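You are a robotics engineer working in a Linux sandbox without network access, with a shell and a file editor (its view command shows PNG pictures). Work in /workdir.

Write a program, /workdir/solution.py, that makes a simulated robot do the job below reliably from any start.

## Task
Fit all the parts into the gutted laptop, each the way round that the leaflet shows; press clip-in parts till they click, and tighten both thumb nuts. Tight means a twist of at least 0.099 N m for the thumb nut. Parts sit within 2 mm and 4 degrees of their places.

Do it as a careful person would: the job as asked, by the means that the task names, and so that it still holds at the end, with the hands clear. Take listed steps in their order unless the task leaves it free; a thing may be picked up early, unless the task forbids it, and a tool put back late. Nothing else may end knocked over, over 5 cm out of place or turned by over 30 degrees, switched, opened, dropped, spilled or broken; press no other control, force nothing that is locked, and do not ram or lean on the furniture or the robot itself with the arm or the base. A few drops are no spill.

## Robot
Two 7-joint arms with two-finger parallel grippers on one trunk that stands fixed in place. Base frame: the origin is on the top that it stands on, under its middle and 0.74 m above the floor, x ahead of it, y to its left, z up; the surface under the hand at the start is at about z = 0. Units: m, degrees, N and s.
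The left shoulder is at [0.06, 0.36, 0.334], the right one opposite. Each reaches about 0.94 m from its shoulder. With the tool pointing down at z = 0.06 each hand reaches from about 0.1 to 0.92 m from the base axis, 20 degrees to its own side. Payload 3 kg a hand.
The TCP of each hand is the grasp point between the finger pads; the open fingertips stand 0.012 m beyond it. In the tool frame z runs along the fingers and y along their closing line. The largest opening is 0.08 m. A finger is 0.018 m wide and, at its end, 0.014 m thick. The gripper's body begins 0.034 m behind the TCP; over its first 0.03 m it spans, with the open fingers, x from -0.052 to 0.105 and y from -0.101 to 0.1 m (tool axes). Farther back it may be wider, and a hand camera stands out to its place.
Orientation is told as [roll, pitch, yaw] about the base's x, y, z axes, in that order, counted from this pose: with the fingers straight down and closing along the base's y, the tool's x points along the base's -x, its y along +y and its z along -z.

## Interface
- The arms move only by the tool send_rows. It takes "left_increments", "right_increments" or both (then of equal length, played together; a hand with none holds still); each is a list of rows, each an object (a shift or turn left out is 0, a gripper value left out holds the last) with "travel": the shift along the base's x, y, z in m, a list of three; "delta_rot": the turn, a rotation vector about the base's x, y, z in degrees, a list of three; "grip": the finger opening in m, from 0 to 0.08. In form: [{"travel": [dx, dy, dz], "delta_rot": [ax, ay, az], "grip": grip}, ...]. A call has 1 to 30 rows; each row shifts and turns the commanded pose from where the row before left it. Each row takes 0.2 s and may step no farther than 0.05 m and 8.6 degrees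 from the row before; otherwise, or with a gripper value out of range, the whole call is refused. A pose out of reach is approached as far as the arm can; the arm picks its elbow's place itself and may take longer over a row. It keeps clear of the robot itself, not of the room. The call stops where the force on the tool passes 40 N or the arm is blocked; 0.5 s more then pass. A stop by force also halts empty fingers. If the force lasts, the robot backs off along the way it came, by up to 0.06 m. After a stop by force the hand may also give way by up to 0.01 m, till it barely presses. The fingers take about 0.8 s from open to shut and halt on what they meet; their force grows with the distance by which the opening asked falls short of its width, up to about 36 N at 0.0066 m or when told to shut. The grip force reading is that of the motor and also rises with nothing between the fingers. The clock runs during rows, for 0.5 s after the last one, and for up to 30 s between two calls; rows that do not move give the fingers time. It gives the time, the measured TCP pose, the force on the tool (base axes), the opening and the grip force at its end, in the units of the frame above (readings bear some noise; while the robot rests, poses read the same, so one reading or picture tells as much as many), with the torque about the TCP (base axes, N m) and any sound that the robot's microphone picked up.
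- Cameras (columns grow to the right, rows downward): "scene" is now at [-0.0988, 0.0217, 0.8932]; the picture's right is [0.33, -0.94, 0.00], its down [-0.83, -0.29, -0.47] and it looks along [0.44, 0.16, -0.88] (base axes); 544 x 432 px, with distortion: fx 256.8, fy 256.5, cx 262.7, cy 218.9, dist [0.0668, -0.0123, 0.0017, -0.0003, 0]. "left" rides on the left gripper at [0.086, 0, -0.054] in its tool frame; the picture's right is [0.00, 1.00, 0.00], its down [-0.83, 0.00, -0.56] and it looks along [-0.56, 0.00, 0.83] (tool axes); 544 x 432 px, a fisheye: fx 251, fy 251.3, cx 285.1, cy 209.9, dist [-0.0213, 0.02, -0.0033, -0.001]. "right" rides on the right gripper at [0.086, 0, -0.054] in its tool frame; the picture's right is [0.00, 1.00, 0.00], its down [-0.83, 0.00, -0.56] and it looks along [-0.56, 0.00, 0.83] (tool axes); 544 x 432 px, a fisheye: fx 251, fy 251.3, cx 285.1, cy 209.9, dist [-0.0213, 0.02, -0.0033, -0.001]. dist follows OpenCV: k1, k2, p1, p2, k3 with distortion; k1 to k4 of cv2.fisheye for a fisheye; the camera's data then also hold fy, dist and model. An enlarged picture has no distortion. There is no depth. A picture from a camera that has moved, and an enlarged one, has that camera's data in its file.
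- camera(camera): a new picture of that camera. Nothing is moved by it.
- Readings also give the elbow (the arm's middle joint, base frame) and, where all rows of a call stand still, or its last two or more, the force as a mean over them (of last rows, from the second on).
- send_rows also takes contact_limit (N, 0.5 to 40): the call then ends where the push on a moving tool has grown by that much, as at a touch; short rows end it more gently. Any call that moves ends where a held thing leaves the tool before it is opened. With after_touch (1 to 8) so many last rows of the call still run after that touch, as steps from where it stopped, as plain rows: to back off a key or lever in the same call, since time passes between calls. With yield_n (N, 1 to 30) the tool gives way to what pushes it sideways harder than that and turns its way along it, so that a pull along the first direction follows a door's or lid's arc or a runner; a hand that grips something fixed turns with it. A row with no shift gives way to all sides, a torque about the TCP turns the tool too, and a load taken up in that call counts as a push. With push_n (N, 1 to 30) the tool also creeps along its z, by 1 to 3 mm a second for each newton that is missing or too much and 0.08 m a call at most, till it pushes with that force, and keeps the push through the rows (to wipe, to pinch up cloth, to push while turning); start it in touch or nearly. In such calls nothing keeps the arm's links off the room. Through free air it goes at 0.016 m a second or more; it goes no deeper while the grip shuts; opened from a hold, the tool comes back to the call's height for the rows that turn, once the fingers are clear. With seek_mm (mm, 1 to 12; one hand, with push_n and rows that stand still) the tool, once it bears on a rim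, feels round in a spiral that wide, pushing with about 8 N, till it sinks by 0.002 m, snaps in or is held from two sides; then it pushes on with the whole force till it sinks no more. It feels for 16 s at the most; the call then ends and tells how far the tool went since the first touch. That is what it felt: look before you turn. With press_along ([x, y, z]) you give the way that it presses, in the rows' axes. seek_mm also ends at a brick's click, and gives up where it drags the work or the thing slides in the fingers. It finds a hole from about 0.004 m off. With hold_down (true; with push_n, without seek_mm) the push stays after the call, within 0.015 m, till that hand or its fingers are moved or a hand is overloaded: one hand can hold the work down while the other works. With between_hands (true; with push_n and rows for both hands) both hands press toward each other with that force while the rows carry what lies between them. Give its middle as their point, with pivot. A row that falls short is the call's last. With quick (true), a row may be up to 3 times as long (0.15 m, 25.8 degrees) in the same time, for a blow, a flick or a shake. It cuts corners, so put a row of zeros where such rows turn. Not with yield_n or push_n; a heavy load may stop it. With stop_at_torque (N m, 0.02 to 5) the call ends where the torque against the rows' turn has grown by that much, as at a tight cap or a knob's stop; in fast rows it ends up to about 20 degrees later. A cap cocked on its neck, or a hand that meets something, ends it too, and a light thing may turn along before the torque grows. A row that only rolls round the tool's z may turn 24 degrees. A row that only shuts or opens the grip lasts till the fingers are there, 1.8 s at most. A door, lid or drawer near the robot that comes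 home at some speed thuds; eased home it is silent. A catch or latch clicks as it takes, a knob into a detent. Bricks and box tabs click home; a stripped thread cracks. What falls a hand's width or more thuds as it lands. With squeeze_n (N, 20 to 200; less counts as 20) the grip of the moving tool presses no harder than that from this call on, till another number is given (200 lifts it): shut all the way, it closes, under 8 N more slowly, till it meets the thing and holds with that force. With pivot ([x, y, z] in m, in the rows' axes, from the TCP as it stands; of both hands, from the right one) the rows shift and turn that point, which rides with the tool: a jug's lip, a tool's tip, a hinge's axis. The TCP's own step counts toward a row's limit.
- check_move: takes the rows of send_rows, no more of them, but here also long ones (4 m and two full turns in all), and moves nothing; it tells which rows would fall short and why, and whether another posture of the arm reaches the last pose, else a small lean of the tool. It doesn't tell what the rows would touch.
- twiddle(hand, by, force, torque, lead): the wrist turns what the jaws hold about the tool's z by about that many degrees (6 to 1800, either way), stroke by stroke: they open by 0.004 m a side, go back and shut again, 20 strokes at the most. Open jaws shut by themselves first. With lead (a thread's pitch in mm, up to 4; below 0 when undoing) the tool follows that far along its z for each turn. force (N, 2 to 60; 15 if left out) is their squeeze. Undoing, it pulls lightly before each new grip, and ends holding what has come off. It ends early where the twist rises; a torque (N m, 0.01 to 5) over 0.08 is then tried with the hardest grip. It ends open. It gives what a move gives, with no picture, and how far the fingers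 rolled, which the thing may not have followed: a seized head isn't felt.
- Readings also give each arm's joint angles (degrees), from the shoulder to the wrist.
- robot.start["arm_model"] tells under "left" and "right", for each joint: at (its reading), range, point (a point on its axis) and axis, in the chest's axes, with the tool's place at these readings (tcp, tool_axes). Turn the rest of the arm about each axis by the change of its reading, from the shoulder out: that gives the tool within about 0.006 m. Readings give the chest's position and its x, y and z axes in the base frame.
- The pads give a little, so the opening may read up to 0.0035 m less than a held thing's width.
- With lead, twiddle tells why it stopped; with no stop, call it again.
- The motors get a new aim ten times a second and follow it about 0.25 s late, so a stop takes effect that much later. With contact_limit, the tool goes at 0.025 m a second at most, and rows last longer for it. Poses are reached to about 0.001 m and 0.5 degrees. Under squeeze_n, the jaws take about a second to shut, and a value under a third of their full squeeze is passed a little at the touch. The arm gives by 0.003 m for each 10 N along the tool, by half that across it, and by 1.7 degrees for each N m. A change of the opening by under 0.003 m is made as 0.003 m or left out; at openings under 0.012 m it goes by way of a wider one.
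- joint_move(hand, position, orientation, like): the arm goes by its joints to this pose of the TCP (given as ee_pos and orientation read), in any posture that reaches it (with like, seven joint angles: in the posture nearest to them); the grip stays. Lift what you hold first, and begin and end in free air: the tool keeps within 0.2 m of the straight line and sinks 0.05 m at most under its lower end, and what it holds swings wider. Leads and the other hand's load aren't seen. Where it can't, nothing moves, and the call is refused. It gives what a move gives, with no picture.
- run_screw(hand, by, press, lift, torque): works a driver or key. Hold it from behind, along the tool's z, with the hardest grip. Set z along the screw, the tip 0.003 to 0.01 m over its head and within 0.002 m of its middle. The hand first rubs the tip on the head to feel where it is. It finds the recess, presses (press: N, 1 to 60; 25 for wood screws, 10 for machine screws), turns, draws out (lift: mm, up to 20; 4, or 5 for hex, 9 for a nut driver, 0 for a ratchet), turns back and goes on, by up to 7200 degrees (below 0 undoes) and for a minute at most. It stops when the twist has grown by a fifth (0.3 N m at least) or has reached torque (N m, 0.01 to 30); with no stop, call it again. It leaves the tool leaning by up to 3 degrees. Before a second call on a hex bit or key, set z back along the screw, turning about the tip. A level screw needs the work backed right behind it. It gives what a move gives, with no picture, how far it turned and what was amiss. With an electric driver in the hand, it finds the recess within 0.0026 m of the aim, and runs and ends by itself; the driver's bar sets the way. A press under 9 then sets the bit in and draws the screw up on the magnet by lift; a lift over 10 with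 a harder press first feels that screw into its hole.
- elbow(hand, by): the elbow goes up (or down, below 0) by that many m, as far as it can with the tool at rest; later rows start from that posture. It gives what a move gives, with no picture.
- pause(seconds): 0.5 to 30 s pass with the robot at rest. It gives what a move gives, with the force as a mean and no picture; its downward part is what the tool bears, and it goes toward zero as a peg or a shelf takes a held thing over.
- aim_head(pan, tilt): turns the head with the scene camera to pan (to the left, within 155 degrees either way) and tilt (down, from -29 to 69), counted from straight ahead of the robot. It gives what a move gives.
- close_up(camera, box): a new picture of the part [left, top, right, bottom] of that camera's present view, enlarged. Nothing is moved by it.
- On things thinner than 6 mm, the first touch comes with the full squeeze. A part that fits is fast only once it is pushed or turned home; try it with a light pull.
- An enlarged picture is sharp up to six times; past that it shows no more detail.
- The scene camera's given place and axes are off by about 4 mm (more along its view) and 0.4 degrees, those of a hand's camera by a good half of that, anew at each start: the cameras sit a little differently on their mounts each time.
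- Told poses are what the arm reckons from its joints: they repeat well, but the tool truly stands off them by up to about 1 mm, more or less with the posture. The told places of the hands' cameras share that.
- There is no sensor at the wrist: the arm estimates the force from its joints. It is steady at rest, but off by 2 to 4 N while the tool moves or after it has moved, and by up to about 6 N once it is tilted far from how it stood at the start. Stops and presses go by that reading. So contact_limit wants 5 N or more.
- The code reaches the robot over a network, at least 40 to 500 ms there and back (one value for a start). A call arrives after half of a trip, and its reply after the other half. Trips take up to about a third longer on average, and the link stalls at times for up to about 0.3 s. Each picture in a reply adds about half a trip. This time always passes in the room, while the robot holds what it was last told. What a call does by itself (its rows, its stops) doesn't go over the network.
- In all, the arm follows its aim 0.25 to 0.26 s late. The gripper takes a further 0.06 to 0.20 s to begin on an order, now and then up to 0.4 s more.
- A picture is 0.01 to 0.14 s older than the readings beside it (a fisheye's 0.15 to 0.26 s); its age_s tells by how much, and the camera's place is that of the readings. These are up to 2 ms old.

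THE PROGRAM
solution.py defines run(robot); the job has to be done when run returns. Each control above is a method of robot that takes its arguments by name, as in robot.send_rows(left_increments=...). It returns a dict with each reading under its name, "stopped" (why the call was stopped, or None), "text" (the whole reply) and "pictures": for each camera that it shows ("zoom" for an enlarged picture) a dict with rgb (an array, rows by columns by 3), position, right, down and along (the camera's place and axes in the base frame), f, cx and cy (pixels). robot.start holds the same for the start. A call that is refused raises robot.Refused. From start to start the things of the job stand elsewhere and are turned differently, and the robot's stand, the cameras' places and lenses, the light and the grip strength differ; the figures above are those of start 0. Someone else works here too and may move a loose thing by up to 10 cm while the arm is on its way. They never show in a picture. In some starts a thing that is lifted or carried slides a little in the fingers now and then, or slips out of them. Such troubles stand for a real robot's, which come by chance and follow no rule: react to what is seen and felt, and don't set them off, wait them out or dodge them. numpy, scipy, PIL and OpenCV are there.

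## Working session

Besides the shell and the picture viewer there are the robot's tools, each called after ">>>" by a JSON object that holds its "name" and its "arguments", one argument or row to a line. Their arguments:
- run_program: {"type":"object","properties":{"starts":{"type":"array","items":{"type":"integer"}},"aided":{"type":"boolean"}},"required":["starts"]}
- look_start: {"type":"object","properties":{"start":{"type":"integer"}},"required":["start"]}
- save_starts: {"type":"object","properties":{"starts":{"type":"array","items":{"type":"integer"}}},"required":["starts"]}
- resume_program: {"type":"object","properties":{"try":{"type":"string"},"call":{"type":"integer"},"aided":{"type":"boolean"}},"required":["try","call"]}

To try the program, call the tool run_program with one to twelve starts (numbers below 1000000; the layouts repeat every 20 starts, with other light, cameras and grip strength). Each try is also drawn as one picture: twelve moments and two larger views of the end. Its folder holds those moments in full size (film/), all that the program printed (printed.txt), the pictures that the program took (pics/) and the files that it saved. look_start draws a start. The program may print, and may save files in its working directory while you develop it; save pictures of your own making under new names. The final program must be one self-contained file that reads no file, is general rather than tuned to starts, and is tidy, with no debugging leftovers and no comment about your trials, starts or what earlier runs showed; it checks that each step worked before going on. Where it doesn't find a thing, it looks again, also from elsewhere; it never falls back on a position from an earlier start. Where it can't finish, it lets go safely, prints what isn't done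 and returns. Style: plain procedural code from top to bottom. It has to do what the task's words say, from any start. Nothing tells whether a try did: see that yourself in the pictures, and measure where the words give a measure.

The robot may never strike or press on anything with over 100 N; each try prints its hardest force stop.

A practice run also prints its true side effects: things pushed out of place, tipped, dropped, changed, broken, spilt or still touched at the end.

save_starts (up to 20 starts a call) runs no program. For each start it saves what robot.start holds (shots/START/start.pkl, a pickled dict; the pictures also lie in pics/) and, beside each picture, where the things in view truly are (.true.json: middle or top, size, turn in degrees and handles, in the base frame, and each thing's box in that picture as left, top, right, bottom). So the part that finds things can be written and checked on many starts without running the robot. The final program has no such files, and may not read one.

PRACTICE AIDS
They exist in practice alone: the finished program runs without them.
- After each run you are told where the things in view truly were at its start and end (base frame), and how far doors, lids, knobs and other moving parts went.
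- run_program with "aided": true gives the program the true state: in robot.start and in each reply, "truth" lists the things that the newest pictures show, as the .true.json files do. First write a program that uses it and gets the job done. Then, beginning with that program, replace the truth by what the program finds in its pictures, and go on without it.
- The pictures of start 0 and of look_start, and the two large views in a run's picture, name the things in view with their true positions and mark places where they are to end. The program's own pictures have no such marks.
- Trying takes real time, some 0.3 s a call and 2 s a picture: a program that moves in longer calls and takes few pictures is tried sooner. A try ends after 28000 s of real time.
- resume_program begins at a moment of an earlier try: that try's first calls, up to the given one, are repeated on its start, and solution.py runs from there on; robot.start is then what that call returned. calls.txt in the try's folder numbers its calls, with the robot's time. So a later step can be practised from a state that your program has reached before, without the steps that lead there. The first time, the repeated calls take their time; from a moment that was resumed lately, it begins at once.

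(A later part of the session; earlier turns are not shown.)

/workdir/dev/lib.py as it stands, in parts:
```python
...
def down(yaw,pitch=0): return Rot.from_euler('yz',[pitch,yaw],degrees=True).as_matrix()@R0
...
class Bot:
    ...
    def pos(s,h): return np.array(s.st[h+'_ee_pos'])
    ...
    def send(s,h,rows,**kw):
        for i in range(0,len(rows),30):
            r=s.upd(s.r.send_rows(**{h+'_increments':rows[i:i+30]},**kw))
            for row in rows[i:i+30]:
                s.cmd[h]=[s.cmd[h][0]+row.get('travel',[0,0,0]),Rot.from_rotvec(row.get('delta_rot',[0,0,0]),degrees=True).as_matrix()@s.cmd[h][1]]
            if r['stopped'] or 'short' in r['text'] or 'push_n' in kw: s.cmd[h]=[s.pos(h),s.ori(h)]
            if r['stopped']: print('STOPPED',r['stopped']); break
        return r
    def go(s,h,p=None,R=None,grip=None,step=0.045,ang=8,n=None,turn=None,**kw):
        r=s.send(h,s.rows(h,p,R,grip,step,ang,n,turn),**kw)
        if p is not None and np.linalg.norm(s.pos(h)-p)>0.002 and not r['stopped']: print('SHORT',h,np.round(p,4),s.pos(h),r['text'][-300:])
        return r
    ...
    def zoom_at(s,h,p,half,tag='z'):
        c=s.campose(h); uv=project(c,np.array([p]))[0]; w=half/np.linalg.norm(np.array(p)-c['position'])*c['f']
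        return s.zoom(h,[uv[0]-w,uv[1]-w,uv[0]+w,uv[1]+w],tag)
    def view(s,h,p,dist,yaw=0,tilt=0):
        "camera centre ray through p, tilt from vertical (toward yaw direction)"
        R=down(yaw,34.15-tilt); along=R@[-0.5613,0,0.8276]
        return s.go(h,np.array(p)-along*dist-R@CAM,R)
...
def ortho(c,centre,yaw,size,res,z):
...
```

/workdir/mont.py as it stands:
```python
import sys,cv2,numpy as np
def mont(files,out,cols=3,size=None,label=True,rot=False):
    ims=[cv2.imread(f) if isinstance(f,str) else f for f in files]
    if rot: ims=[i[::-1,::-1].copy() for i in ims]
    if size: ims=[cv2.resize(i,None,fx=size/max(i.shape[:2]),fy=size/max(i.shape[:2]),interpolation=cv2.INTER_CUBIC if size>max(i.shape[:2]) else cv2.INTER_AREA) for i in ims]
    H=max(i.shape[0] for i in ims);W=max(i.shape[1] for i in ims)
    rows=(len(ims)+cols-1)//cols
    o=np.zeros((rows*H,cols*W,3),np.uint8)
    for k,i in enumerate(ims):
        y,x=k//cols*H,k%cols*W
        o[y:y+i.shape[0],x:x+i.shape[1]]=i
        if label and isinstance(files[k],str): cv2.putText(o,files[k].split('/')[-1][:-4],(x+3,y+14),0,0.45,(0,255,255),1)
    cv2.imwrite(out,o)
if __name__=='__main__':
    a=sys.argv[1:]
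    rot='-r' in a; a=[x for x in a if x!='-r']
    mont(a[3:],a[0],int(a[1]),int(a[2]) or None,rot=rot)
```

View /workdir/pics/a.png

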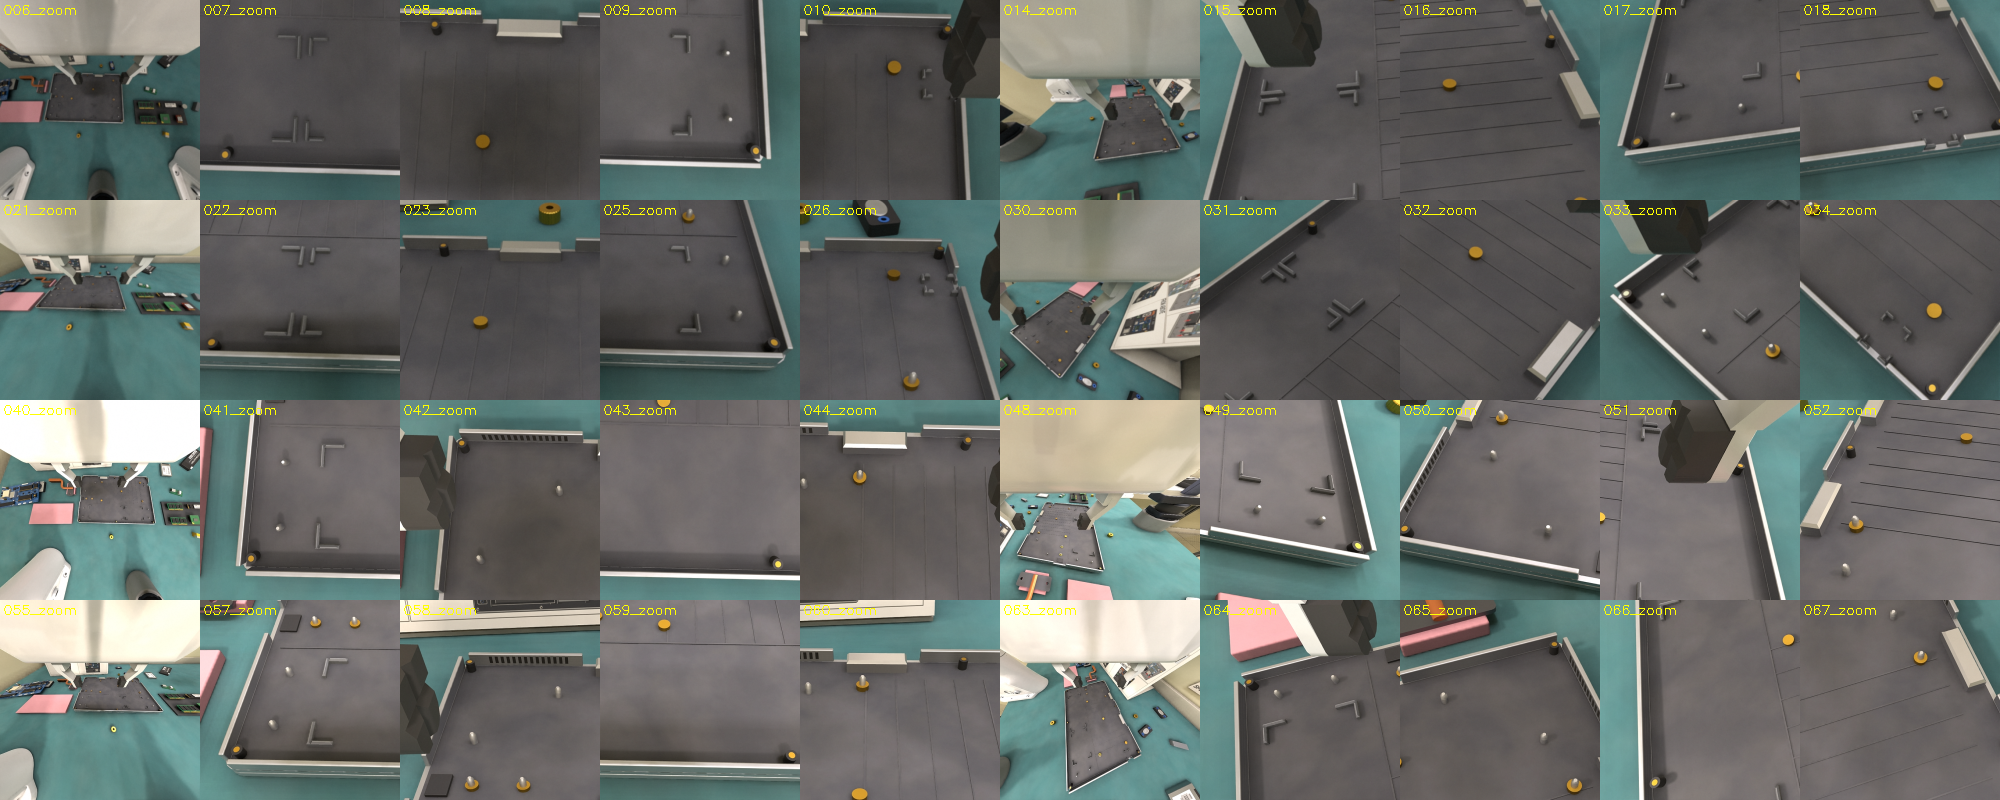

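```bash
cd /workdir; cat > solution.py <<'EOF'
import sys; sys.path.insert(0,'/workdir/dev')
from lib import *
def run(robot):
    b=Bot(robot)
    b.go('left',[0.35,0.55,0.36]); b.go('right',[0.4,-0.3,0.33])
    def views(h,p,half,tag,yaws,D=0.17,extra=()):
        p=np.array(p)
        for yaw,tilt in yaws:
            b.view(h,p,D,yaw,tilt); b.send(h,[{}]); d=b.zoom_at(h,p,half,tag)
            for q,hf,t in extra: b.zoom_at(h,q,hf,t)
        print(tag,[t for t in d['truth'] if np.hypot(*(np.array(t['centre'])-p)[:2])<0.05])
        b.go(h,b.pos(h)+[0,0,0.05],down(0))
    V=[(0,12),(-70,40),(0,48),(70,40),(110,35)]
    W=[(0,12),(70,40),(0,48),(-70,40),(-110,35)]
    views('right',[0.645,0.036,0.005],0.055,'disk',[(20,20),(-20,45),(30,50),(70,45)],D=0.2)
    views('right',[0.60,0.145,0.005],0.085,'battery',[(20,25),(-20,50),(30,50),(60,50)],D=0.22)
    views('right',[0.505,0.058,0.005],0.03,'hinge',V[:4],extra=[([0.451,0.104,0.006],0.022,'jack'),([0.459,-0.012,0.005],0.035,'speaker')])
    views('right',[0.431,-0.2,0.005],0.04,'port',V,extra=[([0.427,-0.115,0.005],0.035,'speaker')])
    views('right',[0.30,-0.07,0.015],0.05,'tray',V,D=0.18,extra=[([0.327,-0.057,0.016],0.047,'ssd'),([0.27,-0.03,0.016],0.03,'cpu'),([0.267,-0.09,0.016],0.025,'wifi'),([0.319,-0.129,0.016],0.02,'cell'),([0.329,0.041,0.016],0.042,'ram'),([0.267,0.044,0.016],0.042,'ram')])
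    views('right',[0.185,-0.056,0.005],0.02,'nut',[(70,12),(110,40),(70,50),(30,40)])
    b.go('right',[0.4,-0.3,0.3])
    views('left',[0.376,0.605,0.01],0.085,'sink',[(0,15),(90,45),(0,48),(-60,40)],D=0.2,extra=[([0.39,0.56,0.01],0.045,'sink'),([0.395,0.65,0.01],0.045,'sink')])
    views('left',[0.371,0.789,0.005],0.045,'fan',[(0,12),(110,40),(50,48),(-20,40)])
    views('left',[0.189,0.72,0.015],0.12,'board',[(26,15),(0,42),(70,45),(130,40),(170,35)],D=0.2,extra=[([0.189-0.438*s*0.07,0.72+0.899*s*0.07,0.015],0.06,'board') for s in (-1,0,1)])
EOF
```

```text
(no output)
```

>>> {"name": "run_program", "arguments": {
  "starts": [0],
  "aided": true
}}

```text
start 0: the program ran to its end; ended at 202 s after 195 calls; force stops 0; side effects: none; picture: runs/011_start0/film.png
truly, at the start (base frame, m): gutted laptop middle [0.338, 0.308, 0.009], turned -85.0 degrees; main board middle [0.189, 0.72, 0.018], turned 116.0 degrees; heat sink middle [0.376, 0.605, 0.009], turned -77.0 degrees; cooling fan middle [0.371, 0.789, 0.005], turned -166.0 degrees; port board middle [0.431, -0.2, 0.005], turned 54.0 degrees; laptop speaker middle [0.427, -0.115, 0.005], turned -104.0 degrees; laptop speaker middle [0.459, -0.012, 0.005], turned -17.0 degrees; processor middle [0.27, -0.03, 0.015], turned -93.0 degrees; ram module middle [0.267, 0.044, 0.016], turned -93.0 degrees; ram module middle [0.329, 0.041, 0.016], turned -93.0 degrees; solid state stick middle [0.327, -0.057, 0.016], turned -93.0 degrees; wifi card middle [0.267, -0.09, 0.016], turned -93.0 degrees; coin cell middle [0.319, -0.129, 0.016], turned -93.0 degrees; thumb nut middle [0.195, -0.165, 0.005], turned 28.0 degrees; charging jack middle [0.451, 0.104, 0.006], turned 8.0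 degrees; hinge cover middle [0.127, 0.151, 0.005], turned -150.0 degrees
truly, at the end (base frame, m): gutted laptop middle [0.338, 0.308, 0.009], turned -85.0 degrees; main board middle [0.189, 0.72, 0.018], turned 116.0 degrees; heat sink middle [0.376, 0.605, 0.009], turned -77.0 degrees; cooling fan middle [0.371, 0.789, 0.005], turned -166.0 degrees; port board middle [0.431, -0.2, 0.005], turned 54.0 degrees; laptop speaker middle [0.427, -0.115, 0.005], turned -104.0 degrees; laptop speaker middle [0.459, -0.012, 0.005], turned -17.0 degrees; processor middle [0.27, -0.03, 0.015], turned -93.0 degrees; ram module middle [0.267, 0.044, 0.016], turned -93.0 degrees; ram module middle [0.329, 0.041, 0.016], turned -93.0 degrees; solid state stick middle [0.327, -0.057, 0.016], turned -93.0 degrees; wifi card middle [0.267, -0.09, 0.016], turned -93.0 degrees; coin cell middle [0.319, -0.129, 0.016], turned -93.0 degrees; thumb nut middle [0.195, -0.165, 0.005], turned 28.0 degrees; thumb nut middle [0.185, -0.056, 0.005], turned -23.0 degrees; charging jack middle [0.451, 0.104, 0.006], turned 8.0 degrees
disk []
battery []
hinge []
port [{'name': 'port board', 'centre': [0.431, -0.2, 0.005], 'size': [0.063, 0.028, 0.009], 'yaw': 54.0, 'tilt': 0, 'foot_top_z': [0.0, 0.01]}]
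tray [{'name': 'processor', 'centre': [0.27, -0.03, 0.015], 'size': [0.038, 0.038, 0.003], 'yaw': -93.0, 'tilt': 0, 'foot_top_z': [0.014, 0.017]}, {'name': 'solid state stick', 'centre': [0.327, -0.057, 0.016], 'size': [0.08, 0.022, 0.003], 'yaw': -93.0, 'tilt': 0, 'foot_top_z': [0.014, 0.017]}, {'name': 'wifi card', 'centre': [0.267, -0.09, 0.016], 'size': [0.022, 0.03, 0.003], 'yaw': -93.0, 'tilt': 0, 'foot_top_z': [0.014, 0.017]}]
nut [{'name': 'thumb nut', 'centre': [0.185, -0.056, 0.005], 'size': [0.016, 0.016, 0.009], 'yaw': -23.0, 'tilt': 0, 'foot_top_z': [0.0, 0.009]}]
SHORT right [ 0.4 -0.3  0.3] [ 0.1931 -0.0903  0.1575] he arm can: row 2 (row 2: joint 5, 6 at its end (1 is at the shoulder); short by 0.041 m and 1.0 degrees)
right joints allow a turn about the tool's z of: [210.0, -110.0]
chest position: [0.0001, 0.0, 0.334]
chest axes: [[1.0, 0.0, 0.0], [0.0, 1.0, 0.0], [0.0, 0.0, 1.0]]
head pan, tilt: [19.5, 62.0]
sink [{'name': 'heat sink', 'centre': [0.376, 0.605, 0.009], 'size': [0.131, 0.092, 0.017], 'yaw': -77.0, 'tilt': 0, 'foot_top_z': [0.0, 0.017]}]
fan [{'name': 'cooling fan', 'centre': [0.371, 0.789, 0.005], 'size': [0.056, 0.056, 0.01], 'yaw': -166.0, 'tilt': 0, 'foot_top_z': [0.0, 0.01]}]
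SHORT left [0.173  0.676  0.1196] [0.1718 0.6777 0.1203] 0.1
right_joint angles: [2.8, 9.0, 65.8, 143.3, 164.7, -32.6, -98.6]
right_elbow: [0.1389, -0.281, 0.6409]
left joints allow a turn about the tool's z of: [200.0, -170.0]
chest position: [0.0001, 0.0, 0.334]
chest axes: [[1.0, 0.0, 0.0], [0.0, 1.0, 0.0], [0.0, 0.0, 1.0]]
head pan, tilt: [19.5, 62.0]
board [{'name': 'main board', 'centre': [0.189, 0.72, 0.018], 'size': [0.208, 0.108, 0.017], 'yaw': 116.0, 'tilt': 0, 'foot_top_z': [0.01, 0.027]}]
SHORT left [0.2159 0.7168 0.1768] [0.2159 0.7184 0.178 ] 0.0
right_joint angles: [2.8, 9.0, 65.8, 143.3, 164.7, -32.6, -98.6]
right_elbow: [0.1389, -0.281, 0.6409]
left joints allow a turn about the tool's z of: [130.0, -230.0]
chest position: [0.0001, 0.0, 0.334]
chest axes: [[1.0, 0.0, 0.0], [0.0, 1.0, 0.0], [0.0, 0.0, 1.0]]
head pan, tilt: [19.5, 62.0]
```

```bash
cd /workdir; grep -E "^(disk|battery|hinge|STOP)" runs/011_start0/printed.txt; f=($(ls runs/011_start0/pics/*zoom.png)); python3 mont.py -r pics/a.png 8 250 ${f[@]:0:30} ${f[@]:65:20}
```

```text
disk []
battery []
hinge []
```

View /workdir/pics/a.png

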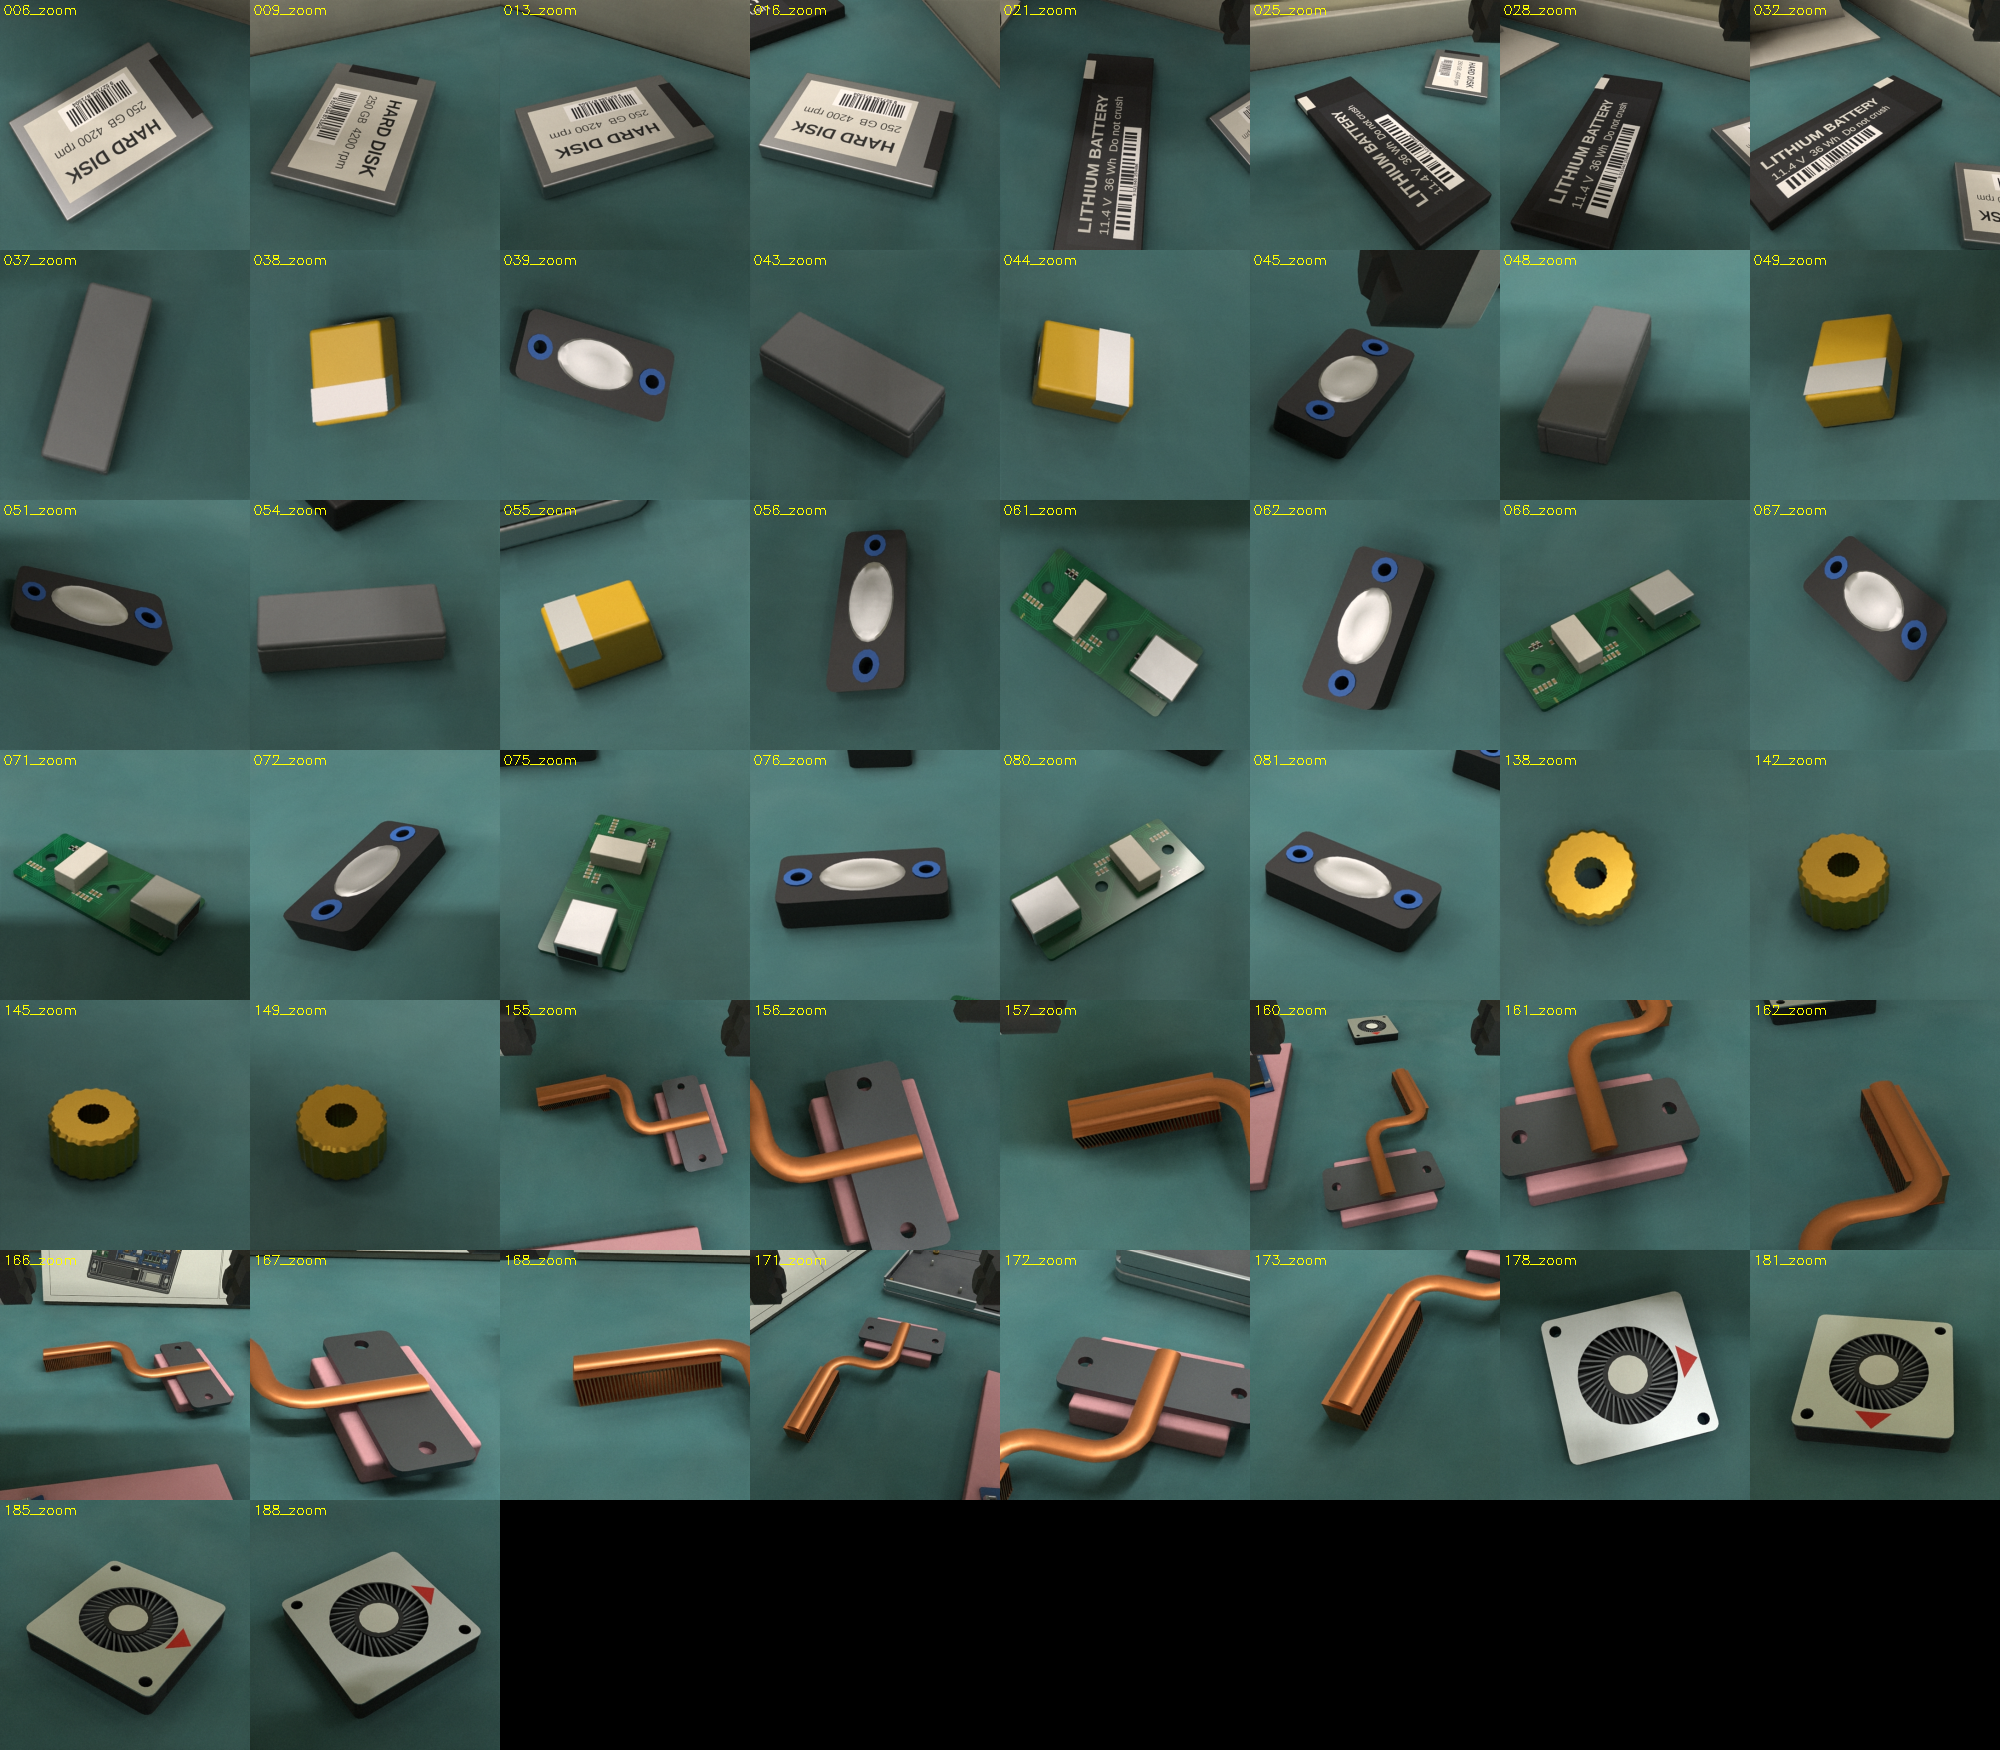

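```bash
cd /workdir; cat > dev/meas.py <<'EOF'
import sys,glob; sys.path.insert(0,'/workdir/dev'); sys.path.insert(0,'/workdir')
from lib import *
from mont import mont
def load(run,tag=''):
    return [pickle.load(open(f,'rb')) for f in sorted(glob.glob(f'/workdir/runs/{run}*/p_*{tag}.pkl'))]
def grid(im,size,res,step=10,off=(0,0)):
    im=np.ascontiguousarray(im[...,::-1]); h,w=im.shape[:2]; ov=im.copy()
    for x in range(-200,201,step):
        u=int(round((x-off[0])/1000/res+(w-1)/2))
        if 0<=u<w: cv2.line(ov,(u,0),(u,h),(0,255,255),1); cv2.putText(im,str(x),(u+2,12),0,0.4,(0,255,255),1); cv2.putText(ov,str(x),(u+2,12),0,0.4,(0,255,255),1)
        v=int(round(-(x-off[1])/1000/res+(h-1)/2))
        if 0<=v<h: cv2.line(ov,(0,v),(w,v),(0,255,255),1); cv2.putText(im,str(x),(2,v-2),0,0.4,(0,255,255),1); cv2.putText(ov,str(x),(2,v-2),0,0.4,(0,255,255),1)
    return cv2.addWeighted(im,0.75,ov,0.25,0)
def og(c,centre,yaw,size,res,z,step=10):
    return grid(ortho(c,centre,yaw,size,res,z),size,res,step)
EOF
python3 - <<'EOF'
import sys; sys.path.insert(0,'/workdir/dev')
from meas import *
P=load('006','lap')
size=(0.36,0.25);res=0.00018
out=ortho(P[0],(0.338,0.308),-85,size,res,0.005)
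for p in P[1:]:
    o=ortho(p,(0.338,0.308),-85,size,res,0.005); m=cv2.erode((o.sum(2)>0).astype(np.uint8),np.ones((9,9)))>0; out[m]=o[m]
cv2.imwrite('pics/a.png',grid(out,size,res))
EOF
```

```text
(no output)
```

View /workdir/pics/a.png

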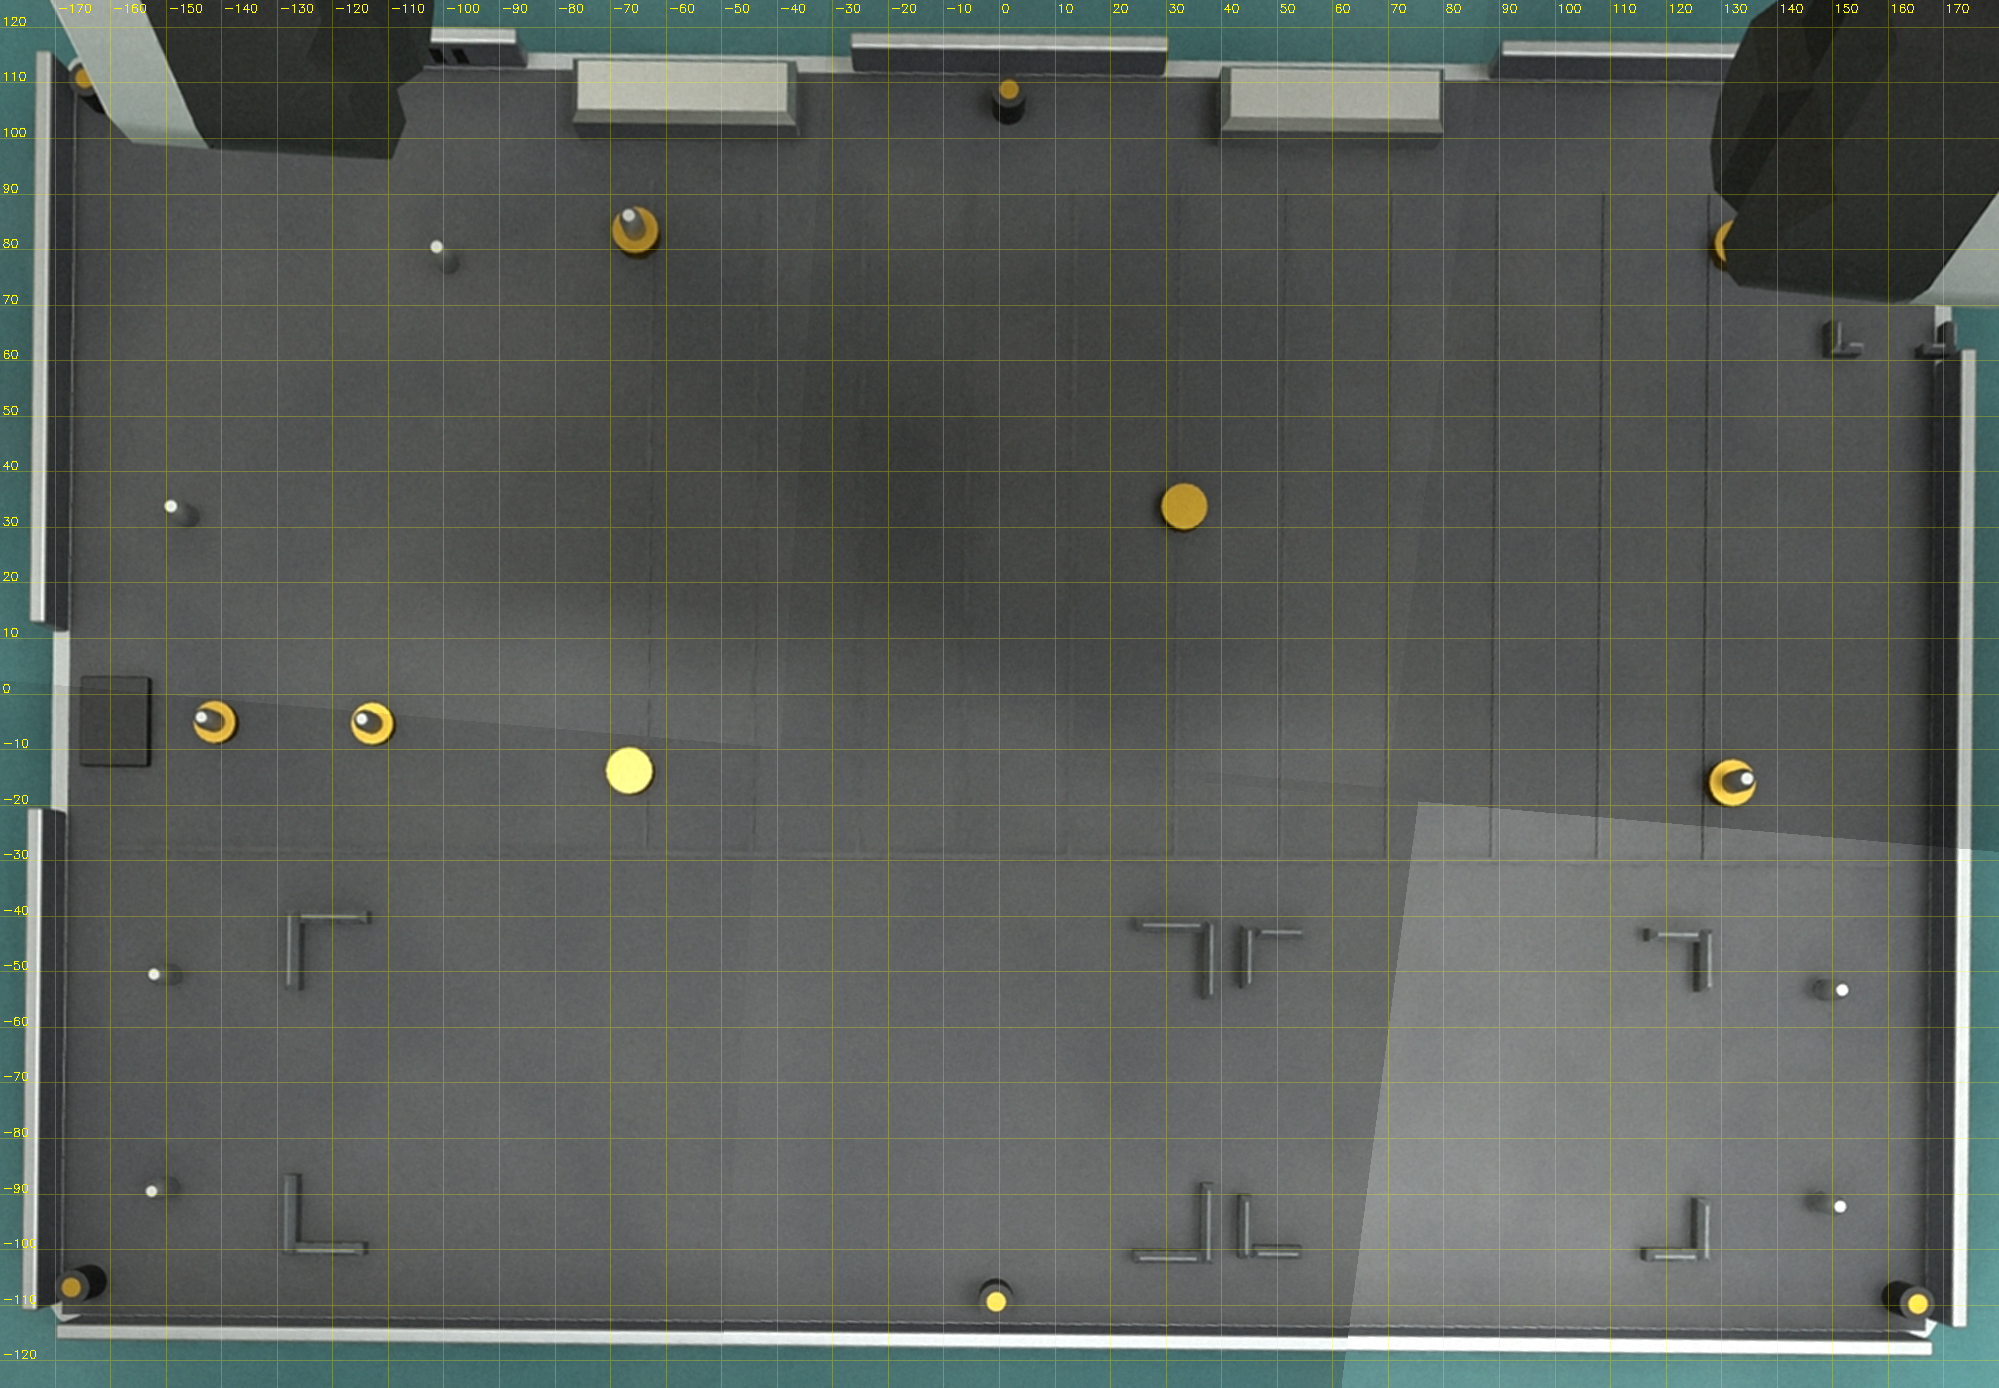

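```bash
cd /workdir; python3 - <<'EOF'
import sys; sys.path.insert(0,'/workdir/dev')
from meas import *
P=load('006','board')[:4]
size=(0.22,0.12);res=0.00011
out=ortho(P[0],(0.189,0.72),116,size,res,0.0116)
for p in P[1:]:
    o=ortho(p,(0.189,0.72),116,size,res,0.0116); m=cv2.erode((o.sum(2)>0).astype(np.uint8),np.ones((9,9)))>0; out[m]=o[m]
cv2.imwrite('pics/a.png',grid(out,size,res))
res=0.000125
L=[]
L.append(og(load('011','ram')[0],(0.329,0.041),-93,(0.08,0.06),res,0.0155,5))
L.append(og(load('011','ssd')[0],(0.327,-0.057),-93,(0.09,0.06),0.00014,0.0155,5))
L.append(og(load('011','cpu')[0],(0.27,-0.03),-93,(0.05,0.045),0.00009,0.0155,5))
L.append(og(load('011','wifi')[0],(0.267,-0.09),-93,(0.04,0.035),0.00007,0.0155,5))
L.append(og(load('011','port')[0],(0.431,-0.2),54,(0.07,0.05),0.00011,0.0016,5))
L.append(og(load('011','speaker')[4],(0.427,-0.115),-104,(0.06,0.06),res,0.009,5))
L.append(og(load('011','jack')[0],(0.451,0.104),8,(0.03,0.024),0.00005,0.011,5))
L.append(og(load('011','fan')[0],(0.371,0.789),-166,(0.07,0.06),res,0.01,5))
L.append(og(load('011','disk')[0],(0.645,0.036),143,(0.09,0.065),0.00014,0.008,5))
mont(L,'pics/b.png',3)
EOF
```

```text
(no output)
```

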